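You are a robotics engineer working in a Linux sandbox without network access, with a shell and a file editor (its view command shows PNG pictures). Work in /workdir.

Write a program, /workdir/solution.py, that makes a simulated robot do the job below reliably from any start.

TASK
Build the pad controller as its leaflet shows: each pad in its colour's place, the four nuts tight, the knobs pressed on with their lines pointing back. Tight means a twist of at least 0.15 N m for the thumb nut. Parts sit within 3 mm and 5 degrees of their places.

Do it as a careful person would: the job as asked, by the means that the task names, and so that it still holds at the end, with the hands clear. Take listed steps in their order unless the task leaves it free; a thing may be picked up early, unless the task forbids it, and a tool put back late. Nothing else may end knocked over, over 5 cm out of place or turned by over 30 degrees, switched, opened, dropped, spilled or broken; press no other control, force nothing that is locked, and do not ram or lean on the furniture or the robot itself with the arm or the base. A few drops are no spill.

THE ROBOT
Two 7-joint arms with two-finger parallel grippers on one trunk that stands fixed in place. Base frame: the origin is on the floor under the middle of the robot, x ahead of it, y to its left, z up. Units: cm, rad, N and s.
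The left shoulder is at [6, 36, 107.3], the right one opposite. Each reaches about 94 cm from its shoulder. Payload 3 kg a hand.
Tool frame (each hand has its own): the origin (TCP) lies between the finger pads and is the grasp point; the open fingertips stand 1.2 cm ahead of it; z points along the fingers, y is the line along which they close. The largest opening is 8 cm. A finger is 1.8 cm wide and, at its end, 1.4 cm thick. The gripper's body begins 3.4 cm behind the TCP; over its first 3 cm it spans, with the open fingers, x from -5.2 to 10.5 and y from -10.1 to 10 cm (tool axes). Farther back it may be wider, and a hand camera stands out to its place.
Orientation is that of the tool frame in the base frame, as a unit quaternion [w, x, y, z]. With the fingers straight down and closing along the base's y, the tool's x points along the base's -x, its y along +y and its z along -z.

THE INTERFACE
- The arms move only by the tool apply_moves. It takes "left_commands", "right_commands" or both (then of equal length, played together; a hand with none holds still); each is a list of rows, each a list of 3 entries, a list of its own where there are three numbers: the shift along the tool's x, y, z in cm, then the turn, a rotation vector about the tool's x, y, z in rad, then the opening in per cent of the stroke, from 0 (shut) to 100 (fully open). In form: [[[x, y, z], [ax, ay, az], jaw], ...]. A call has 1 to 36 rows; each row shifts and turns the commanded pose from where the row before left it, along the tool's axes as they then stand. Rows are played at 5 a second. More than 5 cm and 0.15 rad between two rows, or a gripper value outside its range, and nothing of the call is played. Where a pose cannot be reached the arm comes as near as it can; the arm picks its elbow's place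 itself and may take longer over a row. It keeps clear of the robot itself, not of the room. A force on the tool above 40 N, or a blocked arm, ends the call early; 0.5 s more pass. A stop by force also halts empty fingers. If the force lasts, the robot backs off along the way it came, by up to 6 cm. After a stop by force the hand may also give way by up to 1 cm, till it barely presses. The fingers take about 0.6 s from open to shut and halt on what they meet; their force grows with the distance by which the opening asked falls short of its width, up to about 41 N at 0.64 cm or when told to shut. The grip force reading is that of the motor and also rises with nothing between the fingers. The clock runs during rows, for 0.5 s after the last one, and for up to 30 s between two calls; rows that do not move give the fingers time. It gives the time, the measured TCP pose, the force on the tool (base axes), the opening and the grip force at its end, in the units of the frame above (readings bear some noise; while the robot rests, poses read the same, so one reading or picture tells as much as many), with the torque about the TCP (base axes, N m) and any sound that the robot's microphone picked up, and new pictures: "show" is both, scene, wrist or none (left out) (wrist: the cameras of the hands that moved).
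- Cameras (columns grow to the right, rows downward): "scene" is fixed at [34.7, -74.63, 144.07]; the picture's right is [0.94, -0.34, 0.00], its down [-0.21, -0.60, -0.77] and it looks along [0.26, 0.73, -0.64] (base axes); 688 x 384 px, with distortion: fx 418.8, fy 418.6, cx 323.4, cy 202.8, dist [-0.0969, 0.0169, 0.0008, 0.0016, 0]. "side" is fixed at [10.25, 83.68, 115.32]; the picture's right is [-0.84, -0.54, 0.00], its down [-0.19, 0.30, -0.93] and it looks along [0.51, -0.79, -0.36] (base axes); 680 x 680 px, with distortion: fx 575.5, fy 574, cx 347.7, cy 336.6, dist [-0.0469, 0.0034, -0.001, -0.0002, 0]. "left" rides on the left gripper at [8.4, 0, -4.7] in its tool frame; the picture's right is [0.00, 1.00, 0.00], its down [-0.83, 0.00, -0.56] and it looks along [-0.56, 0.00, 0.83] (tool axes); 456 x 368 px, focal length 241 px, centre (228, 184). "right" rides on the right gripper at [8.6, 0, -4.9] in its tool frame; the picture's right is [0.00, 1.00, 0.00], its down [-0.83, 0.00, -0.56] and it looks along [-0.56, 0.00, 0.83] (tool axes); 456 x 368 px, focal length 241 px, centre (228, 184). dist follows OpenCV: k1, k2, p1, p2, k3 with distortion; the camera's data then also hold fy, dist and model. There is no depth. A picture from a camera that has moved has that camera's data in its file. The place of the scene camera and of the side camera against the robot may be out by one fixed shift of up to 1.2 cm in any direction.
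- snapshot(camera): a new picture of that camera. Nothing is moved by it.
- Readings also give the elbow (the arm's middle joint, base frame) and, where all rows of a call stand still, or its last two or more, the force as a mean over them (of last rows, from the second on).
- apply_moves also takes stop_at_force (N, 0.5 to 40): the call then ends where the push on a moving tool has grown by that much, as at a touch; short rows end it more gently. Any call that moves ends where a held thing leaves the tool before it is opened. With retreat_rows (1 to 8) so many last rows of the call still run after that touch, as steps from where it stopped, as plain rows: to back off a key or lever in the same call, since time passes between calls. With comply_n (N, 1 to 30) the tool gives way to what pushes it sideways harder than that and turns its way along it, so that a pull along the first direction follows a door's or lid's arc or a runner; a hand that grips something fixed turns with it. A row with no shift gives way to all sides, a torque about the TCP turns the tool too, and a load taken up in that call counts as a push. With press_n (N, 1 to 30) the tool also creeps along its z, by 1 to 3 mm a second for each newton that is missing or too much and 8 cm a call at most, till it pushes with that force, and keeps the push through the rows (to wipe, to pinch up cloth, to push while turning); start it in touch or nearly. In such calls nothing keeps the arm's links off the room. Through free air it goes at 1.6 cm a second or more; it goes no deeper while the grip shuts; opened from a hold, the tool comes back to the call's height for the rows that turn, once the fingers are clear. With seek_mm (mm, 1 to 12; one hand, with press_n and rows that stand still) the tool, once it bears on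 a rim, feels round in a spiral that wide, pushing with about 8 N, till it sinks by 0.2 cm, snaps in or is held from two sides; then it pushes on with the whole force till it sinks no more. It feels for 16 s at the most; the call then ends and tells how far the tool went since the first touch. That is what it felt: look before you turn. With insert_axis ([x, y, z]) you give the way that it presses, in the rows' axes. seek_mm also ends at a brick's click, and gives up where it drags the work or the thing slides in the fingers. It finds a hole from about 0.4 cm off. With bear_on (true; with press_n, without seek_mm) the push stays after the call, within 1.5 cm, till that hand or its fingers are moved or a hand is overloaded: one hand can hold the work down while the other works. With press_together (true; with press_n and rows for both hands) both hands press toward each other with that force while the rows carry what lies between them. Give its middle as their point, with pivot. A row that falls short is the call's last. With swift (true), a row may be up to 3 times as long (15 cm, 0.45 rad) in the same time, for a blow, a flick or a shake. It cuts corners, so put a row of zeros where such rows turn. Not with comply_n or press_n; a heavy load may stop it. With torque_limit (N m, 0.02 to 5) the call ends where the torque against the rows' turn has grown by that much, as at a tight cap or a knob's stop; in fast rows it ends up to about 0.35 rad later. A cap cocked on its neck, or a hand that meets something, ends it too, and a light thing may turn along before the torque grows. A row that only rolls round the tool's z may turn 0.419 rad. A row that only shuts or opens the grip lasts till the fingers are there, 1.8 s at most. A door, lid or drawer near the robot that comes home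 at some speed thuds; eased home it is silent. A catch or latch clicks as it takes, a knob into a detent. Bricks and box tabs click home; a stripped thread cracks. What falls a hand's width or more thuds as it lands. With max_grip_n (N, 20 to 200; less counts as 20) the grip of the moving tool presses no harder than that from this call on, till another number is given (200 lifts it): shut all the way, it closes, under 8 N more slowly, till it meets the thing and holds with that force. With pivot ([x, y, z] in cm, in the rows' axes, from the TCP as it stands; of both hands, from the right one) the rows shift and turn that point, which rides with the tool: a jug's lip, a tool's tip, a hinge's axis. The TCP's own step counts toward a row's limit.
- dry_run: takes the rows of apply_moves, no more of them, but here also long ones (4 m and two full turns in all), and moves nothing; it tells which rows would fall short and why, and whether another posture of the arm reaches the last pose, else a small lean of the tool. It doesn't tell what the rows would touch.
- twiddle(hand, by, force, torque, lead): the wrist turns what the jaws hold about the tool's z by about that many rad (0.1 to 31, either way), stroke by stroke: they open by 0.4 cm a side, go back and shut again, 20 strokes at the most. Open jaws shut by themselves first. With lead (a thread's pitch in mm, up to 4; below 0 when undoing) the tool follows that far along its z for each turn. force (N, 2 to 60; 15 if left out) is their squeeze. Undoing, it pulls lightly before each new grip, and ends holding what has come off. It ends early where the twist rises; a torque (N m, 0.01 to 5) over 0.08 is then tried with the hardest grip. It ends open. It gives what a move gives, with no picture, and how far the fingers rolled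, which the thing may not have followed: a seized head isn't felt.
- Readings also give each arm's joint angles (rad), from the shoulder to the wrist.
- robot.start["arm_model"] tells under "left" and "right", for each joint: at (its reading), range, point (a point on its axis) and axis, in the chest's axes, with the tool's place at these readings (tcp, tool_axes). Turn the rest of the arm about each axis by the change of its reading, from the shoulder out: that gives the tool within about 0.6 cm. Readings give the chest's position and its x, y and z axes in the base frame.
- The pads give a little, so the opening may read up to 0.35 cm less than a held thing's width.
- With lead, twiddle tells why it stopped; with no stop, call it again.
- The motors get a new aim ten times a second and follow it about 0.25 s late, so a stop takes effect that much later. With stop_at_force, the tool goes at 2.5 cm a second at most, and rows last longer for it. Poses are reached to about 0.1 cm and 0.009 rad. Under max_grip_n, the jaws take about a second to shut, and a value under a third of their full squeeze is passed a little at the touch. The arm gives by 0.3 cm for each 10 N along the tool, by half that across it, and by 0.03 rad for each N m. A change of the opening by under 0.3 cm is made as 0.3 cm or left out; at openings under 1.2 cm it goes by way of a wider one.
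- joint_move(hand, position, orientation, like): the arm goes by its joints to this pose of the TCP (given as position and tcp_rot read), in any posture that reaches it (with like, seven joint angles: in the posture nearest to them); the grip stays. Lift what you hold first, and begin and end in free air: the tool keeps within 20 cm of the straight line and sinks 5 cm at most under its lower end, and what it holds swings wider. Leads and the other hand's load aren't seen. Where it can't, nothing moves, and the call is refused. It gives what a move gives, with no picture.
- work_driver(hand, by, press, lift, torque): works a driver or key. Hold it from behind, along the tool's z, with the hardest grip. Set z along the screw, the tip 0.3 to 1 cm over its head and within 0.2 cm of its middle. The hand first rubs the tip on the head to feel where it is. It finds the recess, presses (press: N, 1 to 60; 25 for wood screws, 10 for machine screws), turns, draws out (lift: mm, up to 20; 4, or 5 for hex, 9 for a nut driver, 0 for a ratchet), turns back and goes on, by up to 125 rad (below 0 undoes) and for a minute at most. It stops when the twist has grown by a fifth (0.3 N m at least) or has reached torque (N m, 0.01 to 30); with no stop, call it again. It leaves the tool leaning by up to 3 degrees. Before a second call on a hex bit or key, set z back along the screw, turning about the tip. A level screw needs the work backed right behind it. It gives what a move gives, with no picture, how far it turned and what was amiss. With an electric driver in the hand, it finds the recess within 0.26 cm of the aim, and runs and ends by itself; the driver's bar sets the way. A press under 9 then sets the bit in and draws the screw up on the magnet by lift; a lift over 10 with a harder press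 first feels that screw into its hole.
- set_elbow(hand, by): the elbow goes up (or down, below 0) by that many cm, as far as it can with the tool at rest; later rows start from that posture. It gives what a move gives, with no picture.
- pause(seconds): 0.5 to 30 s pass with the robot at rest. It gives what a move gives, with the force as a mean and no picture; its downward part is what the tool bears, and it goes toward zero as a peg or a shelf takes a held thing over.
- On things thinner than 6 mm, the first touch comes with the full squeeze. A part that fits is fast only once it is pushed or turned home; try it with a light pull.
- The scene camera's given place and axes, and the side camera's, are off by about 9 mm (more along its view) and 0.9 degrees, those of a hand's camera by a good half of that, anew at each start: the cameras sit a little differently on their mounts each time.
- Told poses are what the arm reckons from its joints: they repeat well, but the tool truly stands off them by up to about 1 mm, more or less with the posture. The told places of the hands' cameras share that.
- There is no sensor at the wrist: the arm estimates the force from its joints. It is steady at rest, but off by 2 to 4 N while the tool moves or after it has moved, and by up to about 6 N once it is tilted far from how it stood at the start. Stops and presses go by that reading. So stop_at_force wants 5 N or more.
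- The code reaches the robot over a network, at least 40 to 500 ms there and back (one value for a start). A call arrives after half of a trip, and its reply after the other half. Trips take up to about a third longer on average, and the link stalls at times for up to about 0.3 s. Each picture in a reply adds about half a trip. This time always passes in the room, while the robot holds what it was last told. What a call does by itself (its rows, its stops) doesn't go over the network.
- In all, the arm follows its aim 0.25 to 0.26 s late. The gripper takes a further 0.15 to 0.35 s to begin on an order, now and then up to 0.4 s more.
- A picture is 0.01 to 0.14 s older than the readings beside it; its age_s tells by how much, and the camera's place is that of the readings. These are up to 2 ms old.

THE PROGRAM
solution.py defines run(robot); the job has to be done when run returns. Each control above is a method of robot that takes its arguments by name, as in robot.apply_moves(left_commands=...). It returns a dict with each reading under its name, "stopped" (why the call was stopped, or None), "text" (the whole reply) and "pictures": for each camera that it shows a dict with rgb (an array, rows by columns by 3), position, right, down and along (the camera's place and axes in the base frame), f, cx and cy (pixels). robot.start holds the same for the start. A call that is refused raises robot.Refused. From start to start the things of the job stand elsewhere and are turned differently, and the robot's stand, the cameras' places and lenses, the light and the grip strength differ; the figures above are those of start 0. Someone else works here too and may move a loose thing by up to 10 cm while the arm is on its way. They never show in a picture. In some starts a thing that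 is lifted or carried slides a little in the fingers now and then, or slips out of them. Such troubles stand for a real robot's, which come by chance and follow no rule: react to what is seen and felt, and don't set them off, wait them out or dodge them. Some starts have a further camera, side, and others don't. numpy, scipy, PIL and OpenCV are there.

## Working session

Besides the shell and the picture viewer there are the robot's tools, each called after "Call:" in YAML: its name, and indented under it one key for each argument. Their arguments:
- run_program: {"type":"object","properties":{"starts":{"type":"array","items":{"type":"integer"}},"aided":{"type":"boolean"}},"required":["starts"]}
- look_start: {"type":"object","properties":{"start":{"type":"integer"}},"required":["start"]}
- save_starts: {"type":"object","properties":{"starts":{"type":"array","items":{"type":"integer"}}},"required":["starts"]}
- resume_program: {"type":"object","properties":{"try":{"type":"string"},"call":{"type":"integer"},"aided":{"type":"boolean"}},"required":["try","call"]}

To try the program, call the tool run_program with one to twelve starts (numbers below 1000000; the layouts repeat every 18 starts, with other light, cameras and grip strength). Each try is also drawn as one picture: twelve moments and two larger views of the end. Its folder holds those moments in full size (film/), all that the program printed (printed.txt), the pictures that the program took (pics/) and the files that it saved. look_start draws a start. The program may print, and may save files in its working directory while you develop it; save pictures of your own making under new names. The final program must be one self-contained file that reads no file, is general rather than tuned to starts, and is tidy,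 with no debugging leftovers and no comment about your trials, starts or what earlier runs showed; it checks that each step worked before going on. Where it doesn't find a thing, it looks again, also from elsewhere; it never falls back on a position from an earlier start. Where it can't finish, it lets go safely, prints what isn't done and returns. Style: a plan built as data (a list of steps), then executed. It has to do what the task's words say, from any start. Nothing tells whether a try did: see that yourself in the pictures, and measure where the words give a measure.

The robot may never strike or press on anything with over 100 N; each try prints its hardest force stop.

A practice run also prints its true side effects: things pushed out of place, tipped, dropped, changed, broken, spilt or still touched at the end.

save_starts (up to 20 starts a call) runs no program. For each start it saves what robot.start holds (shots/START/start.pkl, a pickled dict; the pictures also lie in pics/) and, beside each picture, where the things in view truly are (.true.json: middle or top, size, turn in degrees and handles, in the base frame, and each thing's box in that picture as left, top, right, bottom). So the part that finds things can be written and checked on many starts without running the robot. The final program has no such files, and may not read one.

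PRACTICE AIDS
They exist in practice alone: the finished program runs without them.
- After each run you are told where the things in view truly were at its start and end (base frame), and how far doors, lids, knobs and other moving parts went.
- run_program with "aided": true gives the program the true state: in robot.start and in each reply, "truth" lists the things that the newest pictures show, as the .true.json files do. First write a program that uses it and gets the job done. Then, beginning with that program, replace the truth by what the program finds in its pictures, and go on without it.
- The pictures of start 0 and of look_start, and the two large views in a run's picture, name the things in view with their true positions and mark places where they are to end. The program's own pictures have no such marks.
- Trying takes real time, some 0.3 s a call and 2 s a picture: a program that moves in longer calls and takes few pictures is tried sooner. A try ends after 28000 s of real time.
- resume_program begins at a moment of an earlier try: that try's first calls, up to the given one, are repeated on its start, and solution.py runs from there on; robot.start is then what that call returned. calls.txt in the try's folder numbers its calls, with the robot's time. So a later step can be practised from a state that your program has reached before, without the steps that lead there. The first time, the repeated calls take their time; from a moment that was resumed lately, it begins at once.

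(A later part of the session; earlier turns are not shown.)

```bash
    *((f"press on knob {index + 1}", Builder.press_knob, shaft) for index, shaft in enumerate(SHAFTS)),
]


def run(robot):
    builder = Builder(robot)
    for number, (title, action, *arguments) in enumerate(PLAN):
        for _ in range(3):
            try:
                action(builder, *arguments)
                break
            except Trouble as trouble:
                print(f"{title}: {trouble}")
                builder.recover()
        else:
            print("Not done:", "; ".join(step[0] for step in PLAN[number:]))
            break
    for hand in builder.hands:
        builder.park(hand)
E
sed -i 's/    return base @ level_pose(0, 0, 0, 0 if lead > 0 else np.pi), abs(lead)/    return base @ level_pose(0, 0, 0, 0 if lead > 0 else np.pi)/' src/d_sight.py
cat > exlib.py <<'E'


# ---- debugging
import pickle,sys,traceback,time
np.set_printoptions(suppress=True,precision=3,linewidth=200)
LOG=open('log.txt','w');CALL=[0];PICS={};STATE={}
def log(*a): print(f'{CALL[0]:4d}',*a,file=LOG,flush=True)
def ps(T): return f'[{T[0,3]:.3f} {T[1,3]:.3f} {T[2,3]:.3f} y{yaw_of(T):.3f} t{T[0,2]:.3f} {T[1,2]:.3f}]'
class Spy:
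    def __init__(s,r): s.r=r;s.start=r.start;s.Refused=r.Refused
    def __getattr__(s,n):
        def f(**k):
            CALL[0]+=1;r=getattr(s.r,n)(**k);STATE['reply']=r
            if r.get('truth'): STATE['truth']=r['truth']
            if r.get('stopped') or r.get('sound'): log('  STOP',n,r.get('stopped'),r.get('sound'))
            if n=='twiddle': log('  twiddle',r['text'][r['text'].find('fingers rolled'):].replace('\n','; ')[:200],r[k['hand']+'_position'],r[k['hand']+'_torque'])
            return r
        return f
_picture=Hand.picture
def picture(h):
    p=_picture(h);tag=sys._getframe(1).f_code.co_name+'<'+sys._getframe(2).f_code.co_name
    PICS[CALL[0]]=dict(hand=h.name,tool=p.tool,opening=p.opening,error=h.lens.error.copy(),gains=h.lens.gains.copy(),tag=tag,load=h.load and tuple(h.load),truth=h.reply.get('truth'))
    p.call=CALL[0];log('  pic',h.name,tag,ps(p.tool));return p
Hand.picture=picture
_fit=fit
def fit(shape,pose,pictures,*a,**k):
    f=_fit(shape,pose,pictures,*a,**k);fr=sys._getframe(1)
    while fr.f_code.co_name.startswith('<') or fr.f_code.co_name=='fit_part': fr=fr.f_back
    if fr.f_code.co_name!='sightings': log('  fit',fr.f_code.co_name,len(shape),ps(f.pose),'d',(f.pose-pose)[:3,3],f'{wrap(yaw_of(f.pose)-yaw_of(pose)):.3f} share {f.share:.2f} {f.count}')
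    return f
_play=Hand.play
def play(h,*a,**k):
    try: return _play(h,*a,**k)
    finally:
        n=sys._getframe(1).f_code.co_name
        if n!='picture':
            if n=='go': n=sys._getframe(2).f_code.co_name
            m=-h.miss(a[-1]);log('    mv',h.name[0],n,h.pose[:3,3].round(2),'e',m[:3].round(2),m[3:].round(3),'F',h.force,'w',h.width)
Hand.play=play
def trace(cls,name):
    f=getattr(cls,name)
    def g(self,*a,**k):
        sh=lambda x: x.name if isinstance(x,Hand) else f'{x.name}{ps(x.pose)}?{x.doubts}' if isinstance(x,Part) else ps(x) if getattr(x,'shape',0)==(4,4) else x
        log('>',name,*map(sh,a));return f(self,*a,**k)
    setattr(cls,name,g)
for n in 'examine pick set_aside measure drag pick_sheet bring_over recover'.split(): trace(Builder,n)
def step(title,f):
    def g(b,*a):
        STATE['b']=b;STATE.setdefault('snap',{})[CALL[0]]=(title,snapshot(b))
        log('==',title,STATE.get('reply',{}).get('time_s'))
        try: return f(b,*a)
        except Trouble as t: log('!!',t);raise
    return g
def snapshot(b):
    s=b.scene;pk=np.packbits
    return dict(poses=dict(s.poses),laid=list(s.laid),mounted={k:(p.name,p.pose) for k,p in s.mounted.items()},loose=[(p.name,p.pose,p.doubts) for p in s.loose],front=s.front,bare=pk(s.bare),tall=pk(s.tall),safe=None if b.safe is None else pk(b.safe),order=b.order,hands=[(h.lens.error,h.lens.gains,h.rise,h.jaw) for h in b.hands])
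PLAN[:]=[(t,step(t,f),*a) for t,f,*a in PLAN]
_run=run
def run(robot):
    t0=time.time()
    try: _run(Spy(robot))
    except Exception: log(traceback.format_exc());print(traceback.format_exc()[-600:])
    finally:
        print('calls',CALL[0],'pics',len(PICS),'sim',STATE['reply']['time_s'],'real',round(time.time()-t0),'cpu',round(time.process_time()))
        pickle.dump(dict(pics=PICS,snap=STATE.get('snap')),open('debug.pk','wb'))
E
cat > mk.sh <<'E'
#!/bin/bash
# usage: mk.sh [experiment.py]
cd /workdir; cat src/[a-y]_*.py exlib.py $1 > solution.py; python -m py_compile solution.py
E
./mk.sh; python -m pyflakes solution.py 2>/dev/null | head; wc -l src/*.py | tail -1
```

```text
 1315 total
```

Call:
run_program:
  starts: [3,4]
  aided: true

```text
start 3: the program ran to its end; ended at 546 s after 234 calls; force stops 0; side effects: none; picture: runs/021_start3/film.png
truly, at the start (base frame, cm): pad circuit board middle [61.2, 21.0, 77.3], turned -2.0 degrees; face plate middle [64.1, -26.6, 76.1], turned -180.0 degrees; yellow drum pad middle [50.9, -7.9, 74.7], turned -106.0 degrees; purple drum pad middle [50.6, 9.3, 74.7], turned -130.0 degrees; purple drum pad middle [39.8, -16.3, 74.7], turned -81.0 degrees; blue drum pad middle [46.2, 3.0, 74.7], turned 166.0 degrees; red drum pad middle [39.8, 25.1, 74.7], turned 119.0 degrees; yellow drum pad middle [42.8, 31.6, 74.7], turned 12.0 degrees; red drum pad middle [46.5, -14.4, 74.7], turned 119.0 degrees; blue drum pad middle [43.8, 9.4, 74.7], turned 163.0 degrees; thumb nut middle [43.0, -24.8, 74.7], turned -95.0 degrees; thumb nut middle [76.7, -42.9, 74.7], turned 12.0 degrees; thumb nut middle [45.2, -20.2, 74.7], turned 147.0 degrees; thumb nut middle [56.2, -48.2, 74.7], turned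 17.0 degrees; black knob middle [43.4, 37.9, 74.9], turned -45.0 degrees; black knob middle [56.5, 36.2, 74.9], turned -151.0 degrees
truly, at the end (base frame, cm): pad circuit board middle [60.5, -2.1, 77.7], turned -89.0 degrees; face plate middle [64.1, -26.6, 76.1], turned -180.0 degrees; yellow drum pad middle [50.9, -7.9, 74.7], turned -106.0 degrees; purple drum pad middle [43.6, 16.0, 74.7], turned -132.0 degrees; purple drum pad middle [39.8, -16.3, 74.7], turned -81.0 degrees; blue drum pad middle [46.2, 3.0, 74.7], turned 166.0 degrees; red drum pad middle [39.8, 25.1, 74.7], turned 119.0 degrees; yellow drum pad middle [42.8, 31.6, 74.7], turned 12.0 degrees; red drum pad middle [46.5, -14.4, 74.7], turned 119.0 degrees; blue drum pad middle [43.8, 9.4, 74.7], turned 163.0 degrees; thumb nut middle [43.0, -24.8, 74.7], turned -95.0 degrees; thumb nut middle [76.7, -42.9, 74.7], turned 12.0 degrees; thumb nut middle [45.2, -20.2, 74.7], turned 147.0 degrees; thumb nut middle [56.2, -48.2, 74.7], turned 17.0 degrees; black knob middle [43.4, 37.9, 74.9], turned -45.0 degrees; black knob middle [56.5, 36.2, 74.9], turned -151.0 degrees
bring the base within reach: the table before the base couldn't be cleared
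bring the base within reach: the table before the base couldn't be cleared
lay the board on the base: the board doesn't lie flat on the base
lay the board on the base: the base isn't to be found
lay the board on the base: the base isn't to be found
Not done: lay the board on the base; seat pad 1; seat pad 2; seat pad 3; seat pad 4; seat pad 5; seat pad 7; seat pad 8; seat pad 6; lay the face plate over the pads; tighten nut 1; tighten nut 4; tighten nut 2; tighten nut 3; press on knob 1; press on knob 2; press on knob 3
calls 234 pics 73 sim 546.0 real 298 cpu 35

start 4: the program ran to its end; ended at 544 s after 181 calls; force stops 0; side effects: none; picture: runs/021_start4/film.png
truly, at the start (base frame, cm): pad circuit board middle [72.5, 28.0, 77.3], turned 0.0 degrees; face plate middle [74.1, -27.2, 76.1], turned -176.0 degrees; yellow drum pad middle [66.0, 4.9, 74.7], turned 49.0 degrees; purple drum pad middle [54.9, 18.1, 74.7], turned -68.0 degrees; purple drum pad middle [56.7, -2.8, 74.7], turned -75.0 degrees; blue drum pad middle [55.2, 26.3, 74.7], turned -81.0 degrees; red drum pad middle [57.3, -33.7, 74.7], turned -77.0 degrees; yellow drum pad middle [56.9, -20.2, 74.7], turned -92.0 degrees; red drum pad middle [64.6, -3.3, 74.7], turned -65.0 degrees; blue drum pad middle [64.0, 13.6, 74.7], turned 66.0 degrees; thumb nut middle [64.6, -13.2, 74.7], turned -15.0 degrees; thumb nut middle [54.9, -24.8, 74.7], turned -82.0 degrees; thumb nut middle [66.8, -45.5, 74.7], turned 34.0 degrees; thumb nut middle [76.5, -41.6, 74.7], turned -62.0 degrees; black knob middle [56.4, 33.0, 74.9], turned 116.0 degrees; black knob middle [82.0, 43.7, 74.9], turned 26.0 degrees
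truly, at the end (base frame, cm): pad circuit board middle [72.5, 28.0, 77.3], turned 0.0 degrees; face plate middle [74.1, -27.2, 76.1], turned -176.0 degrees; yellow drum pad middle [55.2, 10.5, 74.7], turned 48.0 degrees; purple drum pad middle [54.9, 18.1, 74.7], turned -68.0 degrees; purple drum pad middle [56.7, -2.8, 74.7], turned -75.0 degrees; blue drum pad middle [55.2, 26.3, 74.7], turned -81.0 degrees; red drum pad middle [57.3, -33.7, 74.7], turned -77.0 degrees; yellow drum pad middle [56.9, -20.2, 74.7], turned -92.0 degrees; red drum pad middle [64.6, -3.3, 74.7], turned -65.0 degrees; blue drum pad middle [64.0, 13.6, 74.7], turned 66.0 degrees; thumb nut middle [64.6, -13.2, 74.7], turned -15.0 degrees; thumb nut middle [54.9, -24.8, 74.7], turned -82.0 degrees; thumb nut middle [66.8, -45.5, 74.7], turned 34.0 degrees; thumb nut middle [76.5, -41.6, 74.7], turned -62.0 degrees; black knob middle [56.4, 33.0, 74.9], turned 116.0 degrees; black knob middle [82.0, 43.7, 74.9], turned 26.0 degrees
bring the base within reach: the table before the base couldn't be cleared
bring the base within reach: the table before the base couldn't be cleared
bring the base within reach: the table before the base couldn't be cleared
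Not done: bring the base within reach; lay the board on the base; seat pad 1; seat pad 2; seat pad 3; seat pad 4; seat pad 5; seat pad 7; seat pad 8; seat pad 6; lay the face plate over the pads; tighten nut 1; tighten nut 4; tighten nut 2; tighten nut 3; press on knob 1; press on knob 2; press on knob 3
calls 181 pics 60 sim 544.1 real 271 cpu 29
```

```bash
cd /workdir; ls; wc -l src/*; cat mk.sh; cat exlib.py; ls runs | tail
```

```text
__pycache__
base.py
dev.py
ex1.py
ex10.py
ex11.py
ex12.py
ex2.py
ex3.py
ex4.py
ex5.py
ex6.py
ex7.py
ex8.py
ex9.py
exlib.py
kin.py
m1.py
m2.py
m3.py
m4.py
m5.py
m6.py
m7.py
m8.py
m9.py
meas.py
mk.sh
pics
runs
shots
solution.py
src
start0
t1.py
t2.py
t3.py
t4.py
tmp
tools_m.py
  124 src/a_head.py
  277 src/b_picture.py
  141 src/c_hand.py
  137 src/d_sight.py
  120 src/e_scene.py
  181 src/f_moves.py
  335 src/g_job.py
 1315 total
#!/bin/bash
# usage: mk.sh [experiment.py]
cd /workdir; cat src/[a-y]_*.py exlib.py $1 > solution.py; python -m py_compile solution.py


# ---- debugging
import pickle,sys,traceback,time
np.set_printoptions(suppress=True,precision=3,linewidth=200)
LOG=open('log.txt','w');CALL=[0];PICS={};STATE={}
def log(*a): print(f'{CALL[0]:4d}',*a,file=LOG,flush=True)
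def ps(T): return f'[{T[0,3]:.3f} {T[1,3]:.3f} {T[2,3]:.3f} y{yaw_of(T):.3f} t{T[0,2]:.3f} {T[1,2]:.3f}]'
class Spy:
    def __init__(s,r): s.r=r;s.start=r.start;s.Refused=r.Refused
    def __getattr__(s,n):
        def f(**k):
            CALL[0]+=1;r=getattr(s.r,n)(**k);STATE['reply']=r
            if r.get('truth'): STATE['truth']=r['truth']
            if r.get('stopped') or r.get('sound'): log('  STOP',n,r.get('stopped'),r.get('sound'))
            if n=='twiddle': log('  twiddle',r['text'][r['text'].find('fingers rolled'):].replace('\n','; ')[:200],r[k['hand']+'_position'],r[k['hand']+'_torque'])
            return r
        return f
_picture=Hand.picture
def picture(h):
    p=_picture(h);tag=sys._getframe(1).f_code.co_name+'<'+sys._getframe(2).f_code.co_name
    PICS[CALL[0]]=dict(hand=h.name,tool=p.tool,opening=p.opening,error=h.lens.error.copy(),gains=h.lens.gains.copy(),tag=tag,load=h.load and tuple(h.load),truth=h.reply.get('truth'))
    p.call=CALL[0];log('  pic',h.name,tag,ps(p.tool));return p
Hand.picture=picture
_fit=fit
def fit(shape,pose,pictures,*a,**k):
    f=_fit(shape,pose,pictures,*a,**k);fr=sys._getframe(1)
    while fr.f_code.co_name.startswith('<') or fr.f_code.co_name=='fit_part': fr=fr.f_back
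    if fr.f_code.co_name!='sightings': log('  fit',fr.f_code.co_name,len(shape),ps(f.pose),'d',(f.pose-pose)[:3,3],f'{wrap(yaw_of(f.pose)-yaw_of(pose)):.3f} share {f.share:.2f} {f.count}')
    return f
_play=Hand.play
def play(h,*a,**k):
    try: return _play(h,*a,**k)
    finally:
        n=sys._getframe(1).f_code.co_name
        if n!='picture':
            if n=='go': n=sys._getframe(2).f_code.co_name
            m=-h.miss(a[-1]);log('    mv',h.name[0],n,h.pose[:3,3].round(2),'e',m[:3].round(2),m[3:].round(3),'F',h.force,'w',h.width)
Hand.play=play
def trace(cls,name):
    f=getattr(cls,name)
    def g(self,*a,**k):
        sh=lambda x: x.name if isinstance(x,Hand) else f'{x.name}{ps(x.pose)}?{x.doubts}' if isinstance(x,Part) else ps(x) if getattr(x,'shape',0)==(4,4) else x
        log('>',name,*map(sh,a));return f(self,*a,**k)
    setattr(cls,name,g)
for n in 'examine pick set_aside measure drag pick_sheet bring_over recover'.split(): trace(Builder,n)
def step(title,f):
    def g(b,*a):
        STATE['b']=b;STATE.setdefault('snap',{})[CALL[0]]=(title,snapshot(b))
        log('==',title,STATE.get('reply',{}).get('time_s'))
        try: return f(b,*a)
        except Trouble as t: log('!!',t);raise
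    return g
def snapshot(b):
    s=b.scene;pk=np.packbits
    return dict(poses=dict(s.poses),laid=list(s.laid),mounted={k:(p.name,p.pose) for k,p in s.mounted.items()},loose=[(p.name,p.pose,p.doubts) for p in s.loose],front=s.front,bare=pk(s.bare),tall=pk(s.tall),safe=None if b.safe is None else pk(b.safe),order=b.order,hands=[(h.lens.error,h.lens.gains,h.rise,h.jaw) for h in b.hands])
PLAN[:]=[(t,step(t,f),*a) for t,f,*a in PLAN]
_run=run
def run(robot):
    t0=time.time()
    try: _run(Spy(robot))
    except Exception: log(traceback.format_exc());print(traceback.format_exc()[-600:])
    finally:
        print('calls',CALL[0],'pics',len(PICS),'sim',STATE['reply']['time_s'],'real',round(time.time()-t0),'cpu',round(time.process_time()))
        pickle.dump(dict(pics=PICS,snap=STATE.get('snap')),open('debug.pk','wb'))
020_start28
020_start29
020_start30
020_start31
020_start32
020_start33
020_start34
020_start35
021_start3
021_start4
```

```bash
cd /workdir; cat src/a_head.py src/b_picture.py
```

```text
"""Builds the pad controller: board, pads, face plate, thumb nuts and knobs.

Lengths are in cm, angles in rad. A pose is a 4 x 4 matrix. The kit's axes are those of someone who sits before the
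controller: x to the right, y to the back, z up. Board and plate have their origin in the middle of their top face,
the base in the middle of its floor, small parts in the middle of their foot.
"""
from collections import Counter, namedtuple
from dataclasses import dataclass
from functools import cached_property
from itertools import permutations, product

import cv2
import numpy as np
from scipy.spatial.transform import Rotation

# ---------------------------------------------------------------- the kit and the robot

SHEET = (12.4, 7.3)  # half sizes of board and plate
POCKETS = [((column - 1.5) * 4.4, -row * 4.4) for row in range(2) for column in range(4)]  # back row first
STUDS = [(-11.1, 5.0), (11.1, 5.0), (-11.1, -5.0), (11.1, -5.0)]
SHAFTS = [(-5.2, 4.9), (0.0, 4.9), (5.2, 4.9)]
TRESTLE_HEIGHT, FLOOR_HEIGHT = 2.0, 1.6  # over the table
THICKNESS = {"board": 0.16, "plate": 0.2}
SEAT = {"board": 0.16, "plate": 1.1}  # of their top faces over the base's floor, once they are in place
GRID_HEIGHT = 0.3
BLOCKS = {  # what is solid: middle, half sizes and top
    "base": [((0, 0), (12.6, 6.0), 0), ((-13, 0), (0.45, 7.3), 1.05), ((13, 0), (0.45, 7.3), 1.05),
             *((stud, (0.4, 0.4), 2.3) for stud in STUDS)],
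    "board": [((0, 0), SHEET, GRID_HEIGHT), *((shaft, (0.6, 0.6), 2.4) for shaft in SHAFTS)],
    "plate": [((0, 0), SHEET, 0)],
}
PAD_MIXES = {"red": (1, -1.75, 0), "yellow": (0, 1, -2.3), "blue": (-0.25, 0, 1), "purple": (0, -0.44, 1)}

Kind = namedtuple("Kind", "radius height width areas")  # width: in the grip; areas: least and most seen from above
KINDS = {"nut": Kind(0.985, 1.5, 1.9, (1.8, 6.4)), "knob": Kind(1.05, 1.8, 1.87, (1.5, 6.4)),
         **{colour: Kind(1.62, 1.5, 2.85, (6.5, 17)) for colour in PAD_MIXES}}

TABLE = 74.0  # each hand's heights are corrected so that the table top lies here
TIP = 1.2  # of the fingers, ahead of the TCP
LENS_AXES = Rotation.from_euler("zy", [np.pi / 2, -0.5973]).as_matrix()  # right, down and along in the tool's axes


# ---------------------------------------------------------------- geometry

def turn(vector):
    return cv2.Rodrigues(np.asarray(vector, float))[0]


def turn_vector(matrix):
    return Rotation.from_matrix(matrix).as_rotvec()


def pose_of(place, axes=None):
    pose = np.eye(4)
    pose[:3, 3] = place
    if axes is not None:
        pose[:3, :3] = axes
    return pose


def level_pose(x, y, z, yaw=0.0):
    return pose_of([x, y, z], turn([0, 0, yaw]))


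def tool_pose(place, yaw=0.0, lean=0.0, lean_way=None):
    """Fingers down with the camera looking along yaw; the fingertips then lean out towards lean_way."""
    way = yaw if lean_way is None else lean_way
    tilt = turn(lean * np.array([np.sin(way), -np.cos(way), 0]))
    return pose_of(place, tilt @ turn([0, 0, yaw]) @ np.diag([-1.0, 1.0, -1.0]))


def moved(pose, shift):
    return pose_of(shift) @ pose


def nudged(pose, change):
    """The pose shifted and turned along its own axes."""
    return pose @ pose_of(change[:3], turn(change[3:6]))


def inverse(pose):
    return pose_of(-pose[:3, :3].T @ pose[:3, 3], pose[:3, :3].T)


def carry(pose, points):
    return np.asarray(points, float) @ pose[:3, :3].T + pose[:3, 3]


def yaw_of(pose):
    return np.arctan2(-pose[0, 1], pose[1, 1])


def tilt_of(pose):
    return np.arctan2(np.hypot(pose[0, 2], pose[1, 2]), abs(pose[2, 2]))


def wrap(angle, period=2 * np.pi):
    return (angle + period / 2) % period - period / 2


def unit(vectors):
    return vectors / np.maximum(np.linalg.norm(vectors, axis=-1, keepdims=True), 1e-9)


def apart(a, b):
    """The level distance of two places."""
    return float(np.hypot(a[0] - b[0], a[1] - b[1]))


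def around(count):
    return np.linspace(0, 2 * np.pi, count, endpoint=False)


def corners(*spans):
    return np.array(list(product(*spans)), float)


def box(middle, half, low, high):
    return corners(*((centre - size, centre + size) for centre, size in zip(middle, half)), (low, high))


MOUNT = pose_of([8.6, 0, -4.9], LENS_AXES)  # where a hand's camera is meant to sit, in the tool's frame


# ---------------------------------------------------------------- pictures and edges

# Each colour as the logarithms of red to green and of blue to green; white and black differ in brightness alone.
CHROMAS = {"red": (2.17, -0.21), "yellow": (0.4, -2.28), "blue": (-0.93, 1.07), "purple": (0.74, 1.35),
           "green": (-1.79, -1.08), "brass": (0.38, -1.2), "wood": (0.47, -0.6), "teal": (-1.6, 0.1),
           "orange": (1.25, -1.6), "white": (0.03, -0.05)}
COLOURS = [*CHROMAS, "black"]


@dataclass
class Lens:
    """What is learnt of a hand's camera: how it sits off its told place, and its white balance."""
    error: np.ndarray
    gains: np.ndarray


class Picture:
    def __init__(self, data, lens, place, opening):
        axes = Rotation.from_matrix(np.stack([data["right"], data["down"], data["along"]], axis=1)).as_matrix()
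        self.lens, self.tool, self.opening = lens, pose_of(place, axes @ MOUNT[:3, :3].T), opening
        self.focal, self.middle = data["f"], np.array([data["cx"], data["cy"]])
        self.raw = (data["rgb"].astype(np.float32) / 255) ** 2.2
        self.size = np.array(self.raw.shape[1::-1])

    @property
    def light(self):
        return self.raw * self.lens.gains.astype(np.float32)

    @property
    def told(self):
        return self.tool @ MOUNT

    @property
    def eye(self):
        return nudged(self.told, self.lens.error)

    @cached_property
    def labels(self):
        logs = np.log(cv2.GaussianBlur(self.light, (0, 0), 0.8) + 0.002)
        chroma = logs[..., [0, 2]] - logs[..., 1:2]
        labels = np.argmin([((chroma - centre) ** 2).sum(axis=-1) for centre in np.float32([*CHROMAS.values()])], 0)
        wood = logs[labels == COLOURS.index("wood"), 1]
        dark = logs[..., 1] < (np.percentile(wood, 35) if len(wood) else -2.8) + 0.7
        return np.where(dark & (labels == COLOURS.index("white")), COLOURS.index("black"), labels)

    def shows(self, *colours):
        return np.isin(self.labels, [COLOURS.index(colour) for colour in colours])

    def cover(self, solids):
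        """Where convex solids, each given by its corners, show in the picture."""
        mask = np.zeros(self.raw.shape[:2], np.uint8)
        for solid in solids:
            if carry(inverse(self.eye), solid)[:, 2].min() > 0.5:
                cv2.fillConvexPoly(mask, cv2.convexHull(self.project(solid).astype(np.int32)), 1)
        return mask > 0

    @cached_property
    def woodwork(self):
        """Where wooden things show; they are redder than the table."""
        hue = np.log(cv2.GaussianBlur(self.light, (0, 0), 2.5) + 0.002) @ np.float32([1, -1.7, 0.7])
        wood = self.shows("wood") & (self.raw[..., 0] < 0.65)
        return opened(wood & (hue > (np.median(hue[wood]) if wood.any() else 0) + 0.075), 7)

    def project(self, points, eye=None):
        seen = carry(inverse(self.eye if eye is None else eye), points)
        return self.middle + self.focal * seen[..., :2] / np.maximum(seen[..., 2:], 0.1)

    def on_level(self, pixels, z):
        rays = np.insert((np.asarray(pixels, float) - self.middle) / self.focal, 2, 1.0, axis=-1) @ self.eye[:3, :3].T
        return self.eye[:3, 3] + rays * (z - self.eye[2, 3]) / np.minimum(rays[..., 2:], -1e-3)

    def free(self, hidden=()):
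        """1 where neither the gripper nor one of the hidden solids shows."""
        solids = list(hidden)
        for side in (-1, 1):
            inner = self.opening / 2 - 0.15
            tip = corners((-1.1, 1.1), (side * inner, side * (inner + 1.75)), (-0.9, TIP + 0.15))
            root = corners((-1.4, 1.4), (side * inner, side * (inner + 3.1)), (-3.6,))
            solids.append(carry(self.tool, np.vstack([tip, root])))
        return cv2.erode(np.uint8(~self.cover(solids)), np.ones((7, 7), np.uint8), borderValue=0)


def white_balance(pictures):
    """The gains that make the gripper's fingers grey."""
    whites = []
    for picture in pictures:
        fingers = picture.raw[cv2.erode(1 - picture.free(), np.ones((15, 15), np.uint8), borderValue=0) > 0]
        whites.append(np.median(fingers[fingers.mean(axis=1) > np.percentile(fingers.mean(axis=1), 60)], axis=0))
    white = np.median(whites, axis=0)
    return white[1] / white


def opened(mask, size):
    """The mask without what is thinner than size."""
    return cv2.morphologyEx(np.uint8(mask), cv2.MORPH_OPEN, np.ones((size, size), np.uint8)) > 0


def grown(mask, size):
    return cv2.dilate(np.uint8(mask), np.ones((size, size), np.uint8)) > 0


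def sample(image, pixels):
    """The image at the given pixels (rows x columns x 2); 0 outside it."""
    pixels = np.clip(pixels - 0.5, -9, 9999).astype(np.float32)
    return cv2.remap(image, pixels[..., 0], pixels[..., 1], cv2.INTER_LINEAR)


# An edge sample is a row: its point, its direction, the radius of a rod whose flank it is (else 0), the normal of a
# wall that must face away from the camera (else 0), and the mix of red, green and blue that is higher on its left.
BRIGHT = np.array([1, 1, 1]) / 3
GREEN = np.array([-1.0, 1.0, 0.0])
BLUE = np.array([0.0, 0.0, 1.0])
WARM = np.array([1.0, 0.0, -1.0])


def samples(points, along, mix, radius=0.0, wall=0.0):
    rows = np.zeros((len(points), 13))
    rows[:, :3], rows[:, 3:6], rows[:, 6], rows[:, 7:10], rows[:, 10:] = points, along, radius, wall, mix
    return rows


def line(start, end, count, mix, wall=0, radius=0.0):
    """A straight edge; wall is 1 where a wall falls away on its right and -1 where one does on its left."""
    start, end = np.array(start, float), np.array(end, float)
    along = unit(end - start)
    points = start + np.linspace(0.1, 0.9, count)[:, None] * (end - start)
    return samples(points, along, mix, radius, wall * np.cross(along, [0, 0, 1]))


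def square(middle, half, z, count, mix, wall=0):
    ends = [(middle[0] + a * half[0], middle[1] + b * half[1], z) for a, b in ((-1, -1), (1, -1), (1, 1), (-1, 1))]
    return np.vstack([line(ends[k], ends[(k + 1) % 4], count, mix, wall) for k in range(4)])


def circle(middle, radius, z, count, mix, wall=0):
    angles = around(count)
    out = np.stack([np.cos(angles), np.sin(angles), np.zeros(count)], axis=1)
    return samples([*middle, z] + radius * out, np.cross([0, 0, 1], out), mix, 0.0, wall * out)


def rod(middle, radius, low, high, count, mix):
    ends = (*middle, low), (*middle, high)
    return np.vstack([line(*ends, count, mix, radius=radius), line(*ends[::-1], count, mix, radius=radius)])


def edge_pixels(shape, pose, picture, eye):
    points, along = carry(pose, shape[:, :3]), shape[:, 3:6] @ pose[:3, :3].T
    points = points + shape[:, 6:7] * unit(np.cross(along, eye[:3, 3] - points))
    return picture.project(points, eye), points, along


Found = namedtuple("Found", "pixels normals seen good")


def search_edges(shape, pose, picture, light, free, span):
    """Looks across each edge sample, span pixels either way, for the nearest strong step."""
    eye = picture.eye
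    pixels, points, along = edge_pixels(shape, pose, picture, eye)
    tangents = unit(picture.project(points + 0.01 * along) - pixels)
    normals = np.stack([tangents[:, 1], -tangents[:, 0]], axis=1)
    steps = np.arange(-span - 1, span + 1.01, 0.25)
    spots = pixels[:, None] + steps[:, None] * normals[:, None]
    profile = sum(sample(light, spots + side * tangents[:, None]) for side in (-0.8, 0, 0.8))
    level = profile.mean(axis=(1, 2)) + 0.01
    profile = np.einsum("nsc,nc->ns", profile, shape[:, 10:])
    rise, steps = profile[:, 4:] - profile[:, :-4], steps[2:-2]
    rise, steps = (rise[:, :-2] + rise[:, 1:-1] + rise[:, 2:]) / 3, steps[1:-1]
    peaks = (rise[:, 1:-1] >= rise[:, :-2]) & (rise[:, 1:-1] > rise[:, 2:])
    best = 1 + np.argmax(peaks * rise[:, 1:-1] * np.exp(-0.4 * (steps[1:-1] / span) ** 2), axis=1)
    rows = np.arange(len(shape))
    before, top, after = (rise[rows, best + k] for k in (-1, 0, 1))
    offset = steps[best] + 0.125 * (before - after) / np.minimum(before - 2 * top + after, -1e-9)
    facing = np.einsum("nc,nc->n", shape[:, 7:10] @ pose[:3, :3].T, eye[:3, 3] - points)
    seen = (sample(free, pixels[:, None])[:, 0] > 0) & (facing <= 0)
    good = seen & peaks[rows, best - 1] & (top > 0.06 * level)
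    return Found(pixels + np.clip(offset, -span, span)[:, None] * normals, normals, seen, good)


def hues(light):
    """A picture without its shading."""
    return light / (light.mean(axis=-1, keepdims=True) + 0.002)


def softened(light):
    """A picture in which dark things have edges as clear as bright ones."""
    return light ** 0.45


def dimmed(light):
    """A picture in which glints count for little."""
    return light ** 0.2


Fit = namedtuple("Fit", "pose share count")  # share: of the edge samples in view, those that lie on an edge
LEVEL, UPRIGHT, ANY = (0, 1, 5), (0, 1, 2, 5), (0, 1, 2, 3, 4, 5)


def fit(shape, pose, pictures, freedoms=LEVEL, spans=(6, 3, 2, 1.5), hidden=(), calibrate=False, tone=np.asarray):
    """Moves the pose till the shape lies on the pictures' edges; with calibrate, the camera on its mount too."""
    count = len(freedoms)
    images = [(tone(cv2.GaussianBlur(picture.light, (0, 0), 0.5)), picture.free(hidden)) for picture in pictures]
    stiffness = np.array([0.2, 0.2, 0.2, 1, 1, 1])[list(freedoms)]
    if calibrate:
        stiffness = np.r_[stiffness, 1, 1, 1, 30, 30, 30]

    def state(values):
        change = np.zeros(6)
        change[list(freedoms)] = values[:count]
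        return nudged(pose, change), values[count:] if calibrate else 0

    def misses(values):
        place, drift = state(values)
        return np.concatenate([
            ((edge_pixels(shape, place, picture, nudged(picture.told, picture.lens.error + drift))[0] - found.pixels)
             * found.normals).sum(axis=1)[found.good] for picture, found in zip(pictures, finds)])

    for span in spans:
        finds = [search_edges(shape, pose, picture, *image, span) for picture, image in zip(pictures, images)]
        values = np.zeros(len(stiffness))
        miss = misses(values)
        if len(miss) < 8:
            return Fit(pose, 0.0, 0)
        slopes = np.stack([(misses(1e-4 * row) - miss) / 1e-4 for row in np.eye(len(values))], axis=1)
        for scale in np.geomspace(span, max(0.3, span / 6), 8):
            weighed = slopes / (1 + ((miss + slopes @ values) / scale) ** 2)[:, None]
            values = -np.linalg.solve(weighed.T @ slopes + np.diag(stiffness ** 2), weighed.T @ miss)
        hits = int((abs(misses(values)) < 0.9).sum())
        pose, drift = state(values)
        pictures[0].lens.error = pictures[0].lens.error + drift
    return Fit(pose, hits / sum(found.seen.sum() for found in finds), hits)


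def board_shape():
    edges = [square((0, 0), SHEET, 0, 16, GREEN, 1), square((0, -2.2), (9.22, 4.82), GRID_HEIGHT, 12, BRIGHT, 1)]
    edges += [square(pocket, (1.78, 1.78), GRID_HEIGHT, 6, -BRIGHT, -1) for pocket in POCKETS]
    return np.vstack(edges + [circle(stud, 0.4, 0, 12, -GREEN, -1) for stud in STUDS])


def plate_shape():
    edges = [square((0, 0), SHEET, 0, 16, BRIGHT, 1)]
    edges += [square(pocket, (1.575, 1.575), 0, 6, -BLUE, -1) for pocket in POCKETS]
    edges += [circle(shaft, 0.4, 0, 12, -BRIGHT, -1) for shaft in SHAFTS]
    return np.vstack(edges + [circle(stud, 0.275, 0, 8, -BRIGHT, -1) for stud in STUDS])


def pad_shape(colour):
    mix = PAD_MIXES[colour]
    shape = np.vstack([square((0, 0), (1.4, 1.4), 1.5, 8, mix, 1), square((0, 0), (1.62, 1.62), 0, 8, mix, -1)])
    shape[:, 9] = np.repeat([0.15, -0.15], 32)  # its sides slope
    return shape


def slab_shape():
    rims = [(a, b, z, wall) for a, b in (((-10, -6), (10, -6)), ((12.6, -5), (12.6, 5)))
            for z, wall in ((0, 1), (-0.6 if a[1] == b[1] else 1.05, -1))]
    return np.vstack([line((k * a[0], k * a[1], z), (k * b[0], k * b[1], z), 14, -WARM, wall)
                      for a, b, z, wall in rims for k in (-1, 1)])


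def stud_shape(low, high):
    return np.vstack([rod(stud, 0.28, low, high, 6, BLUE) for stud in STUDS])


def nut_shape():
    return np.vstack([circle((0, 0), 0.985, 1.48, 24, BRIGHT), circle((0, 0), 0.255, 1.48, 10, -BRIGHT)])


def knob_shape():
    return np.vstack([circle((0, 0), 0.96, 1.78, 24, -BRIGHT, 1), circle((0, 0), 1.06, 0, 24, -BRIGHT, -1),
                      rod((0, 0), 1.01, 0, 1.78, 4, -BRIGHT), line((0.095, 0.2, 1.84), (0.095, 0.95, 1.84), 6, BRIGHT),
                      line((-0.095, 0.95, 1.84), (-0.095, 0.2, 1.84), 6, BRIGHT)])


SHAPES = {"base": slab_shape(), "board": board_shape(), "plate": plate_shape(), "nut": nut_shape(),
          "knob": knob_shape(), **{colour: pad_shape(colour) for colour in PAD_MIXES}}
```

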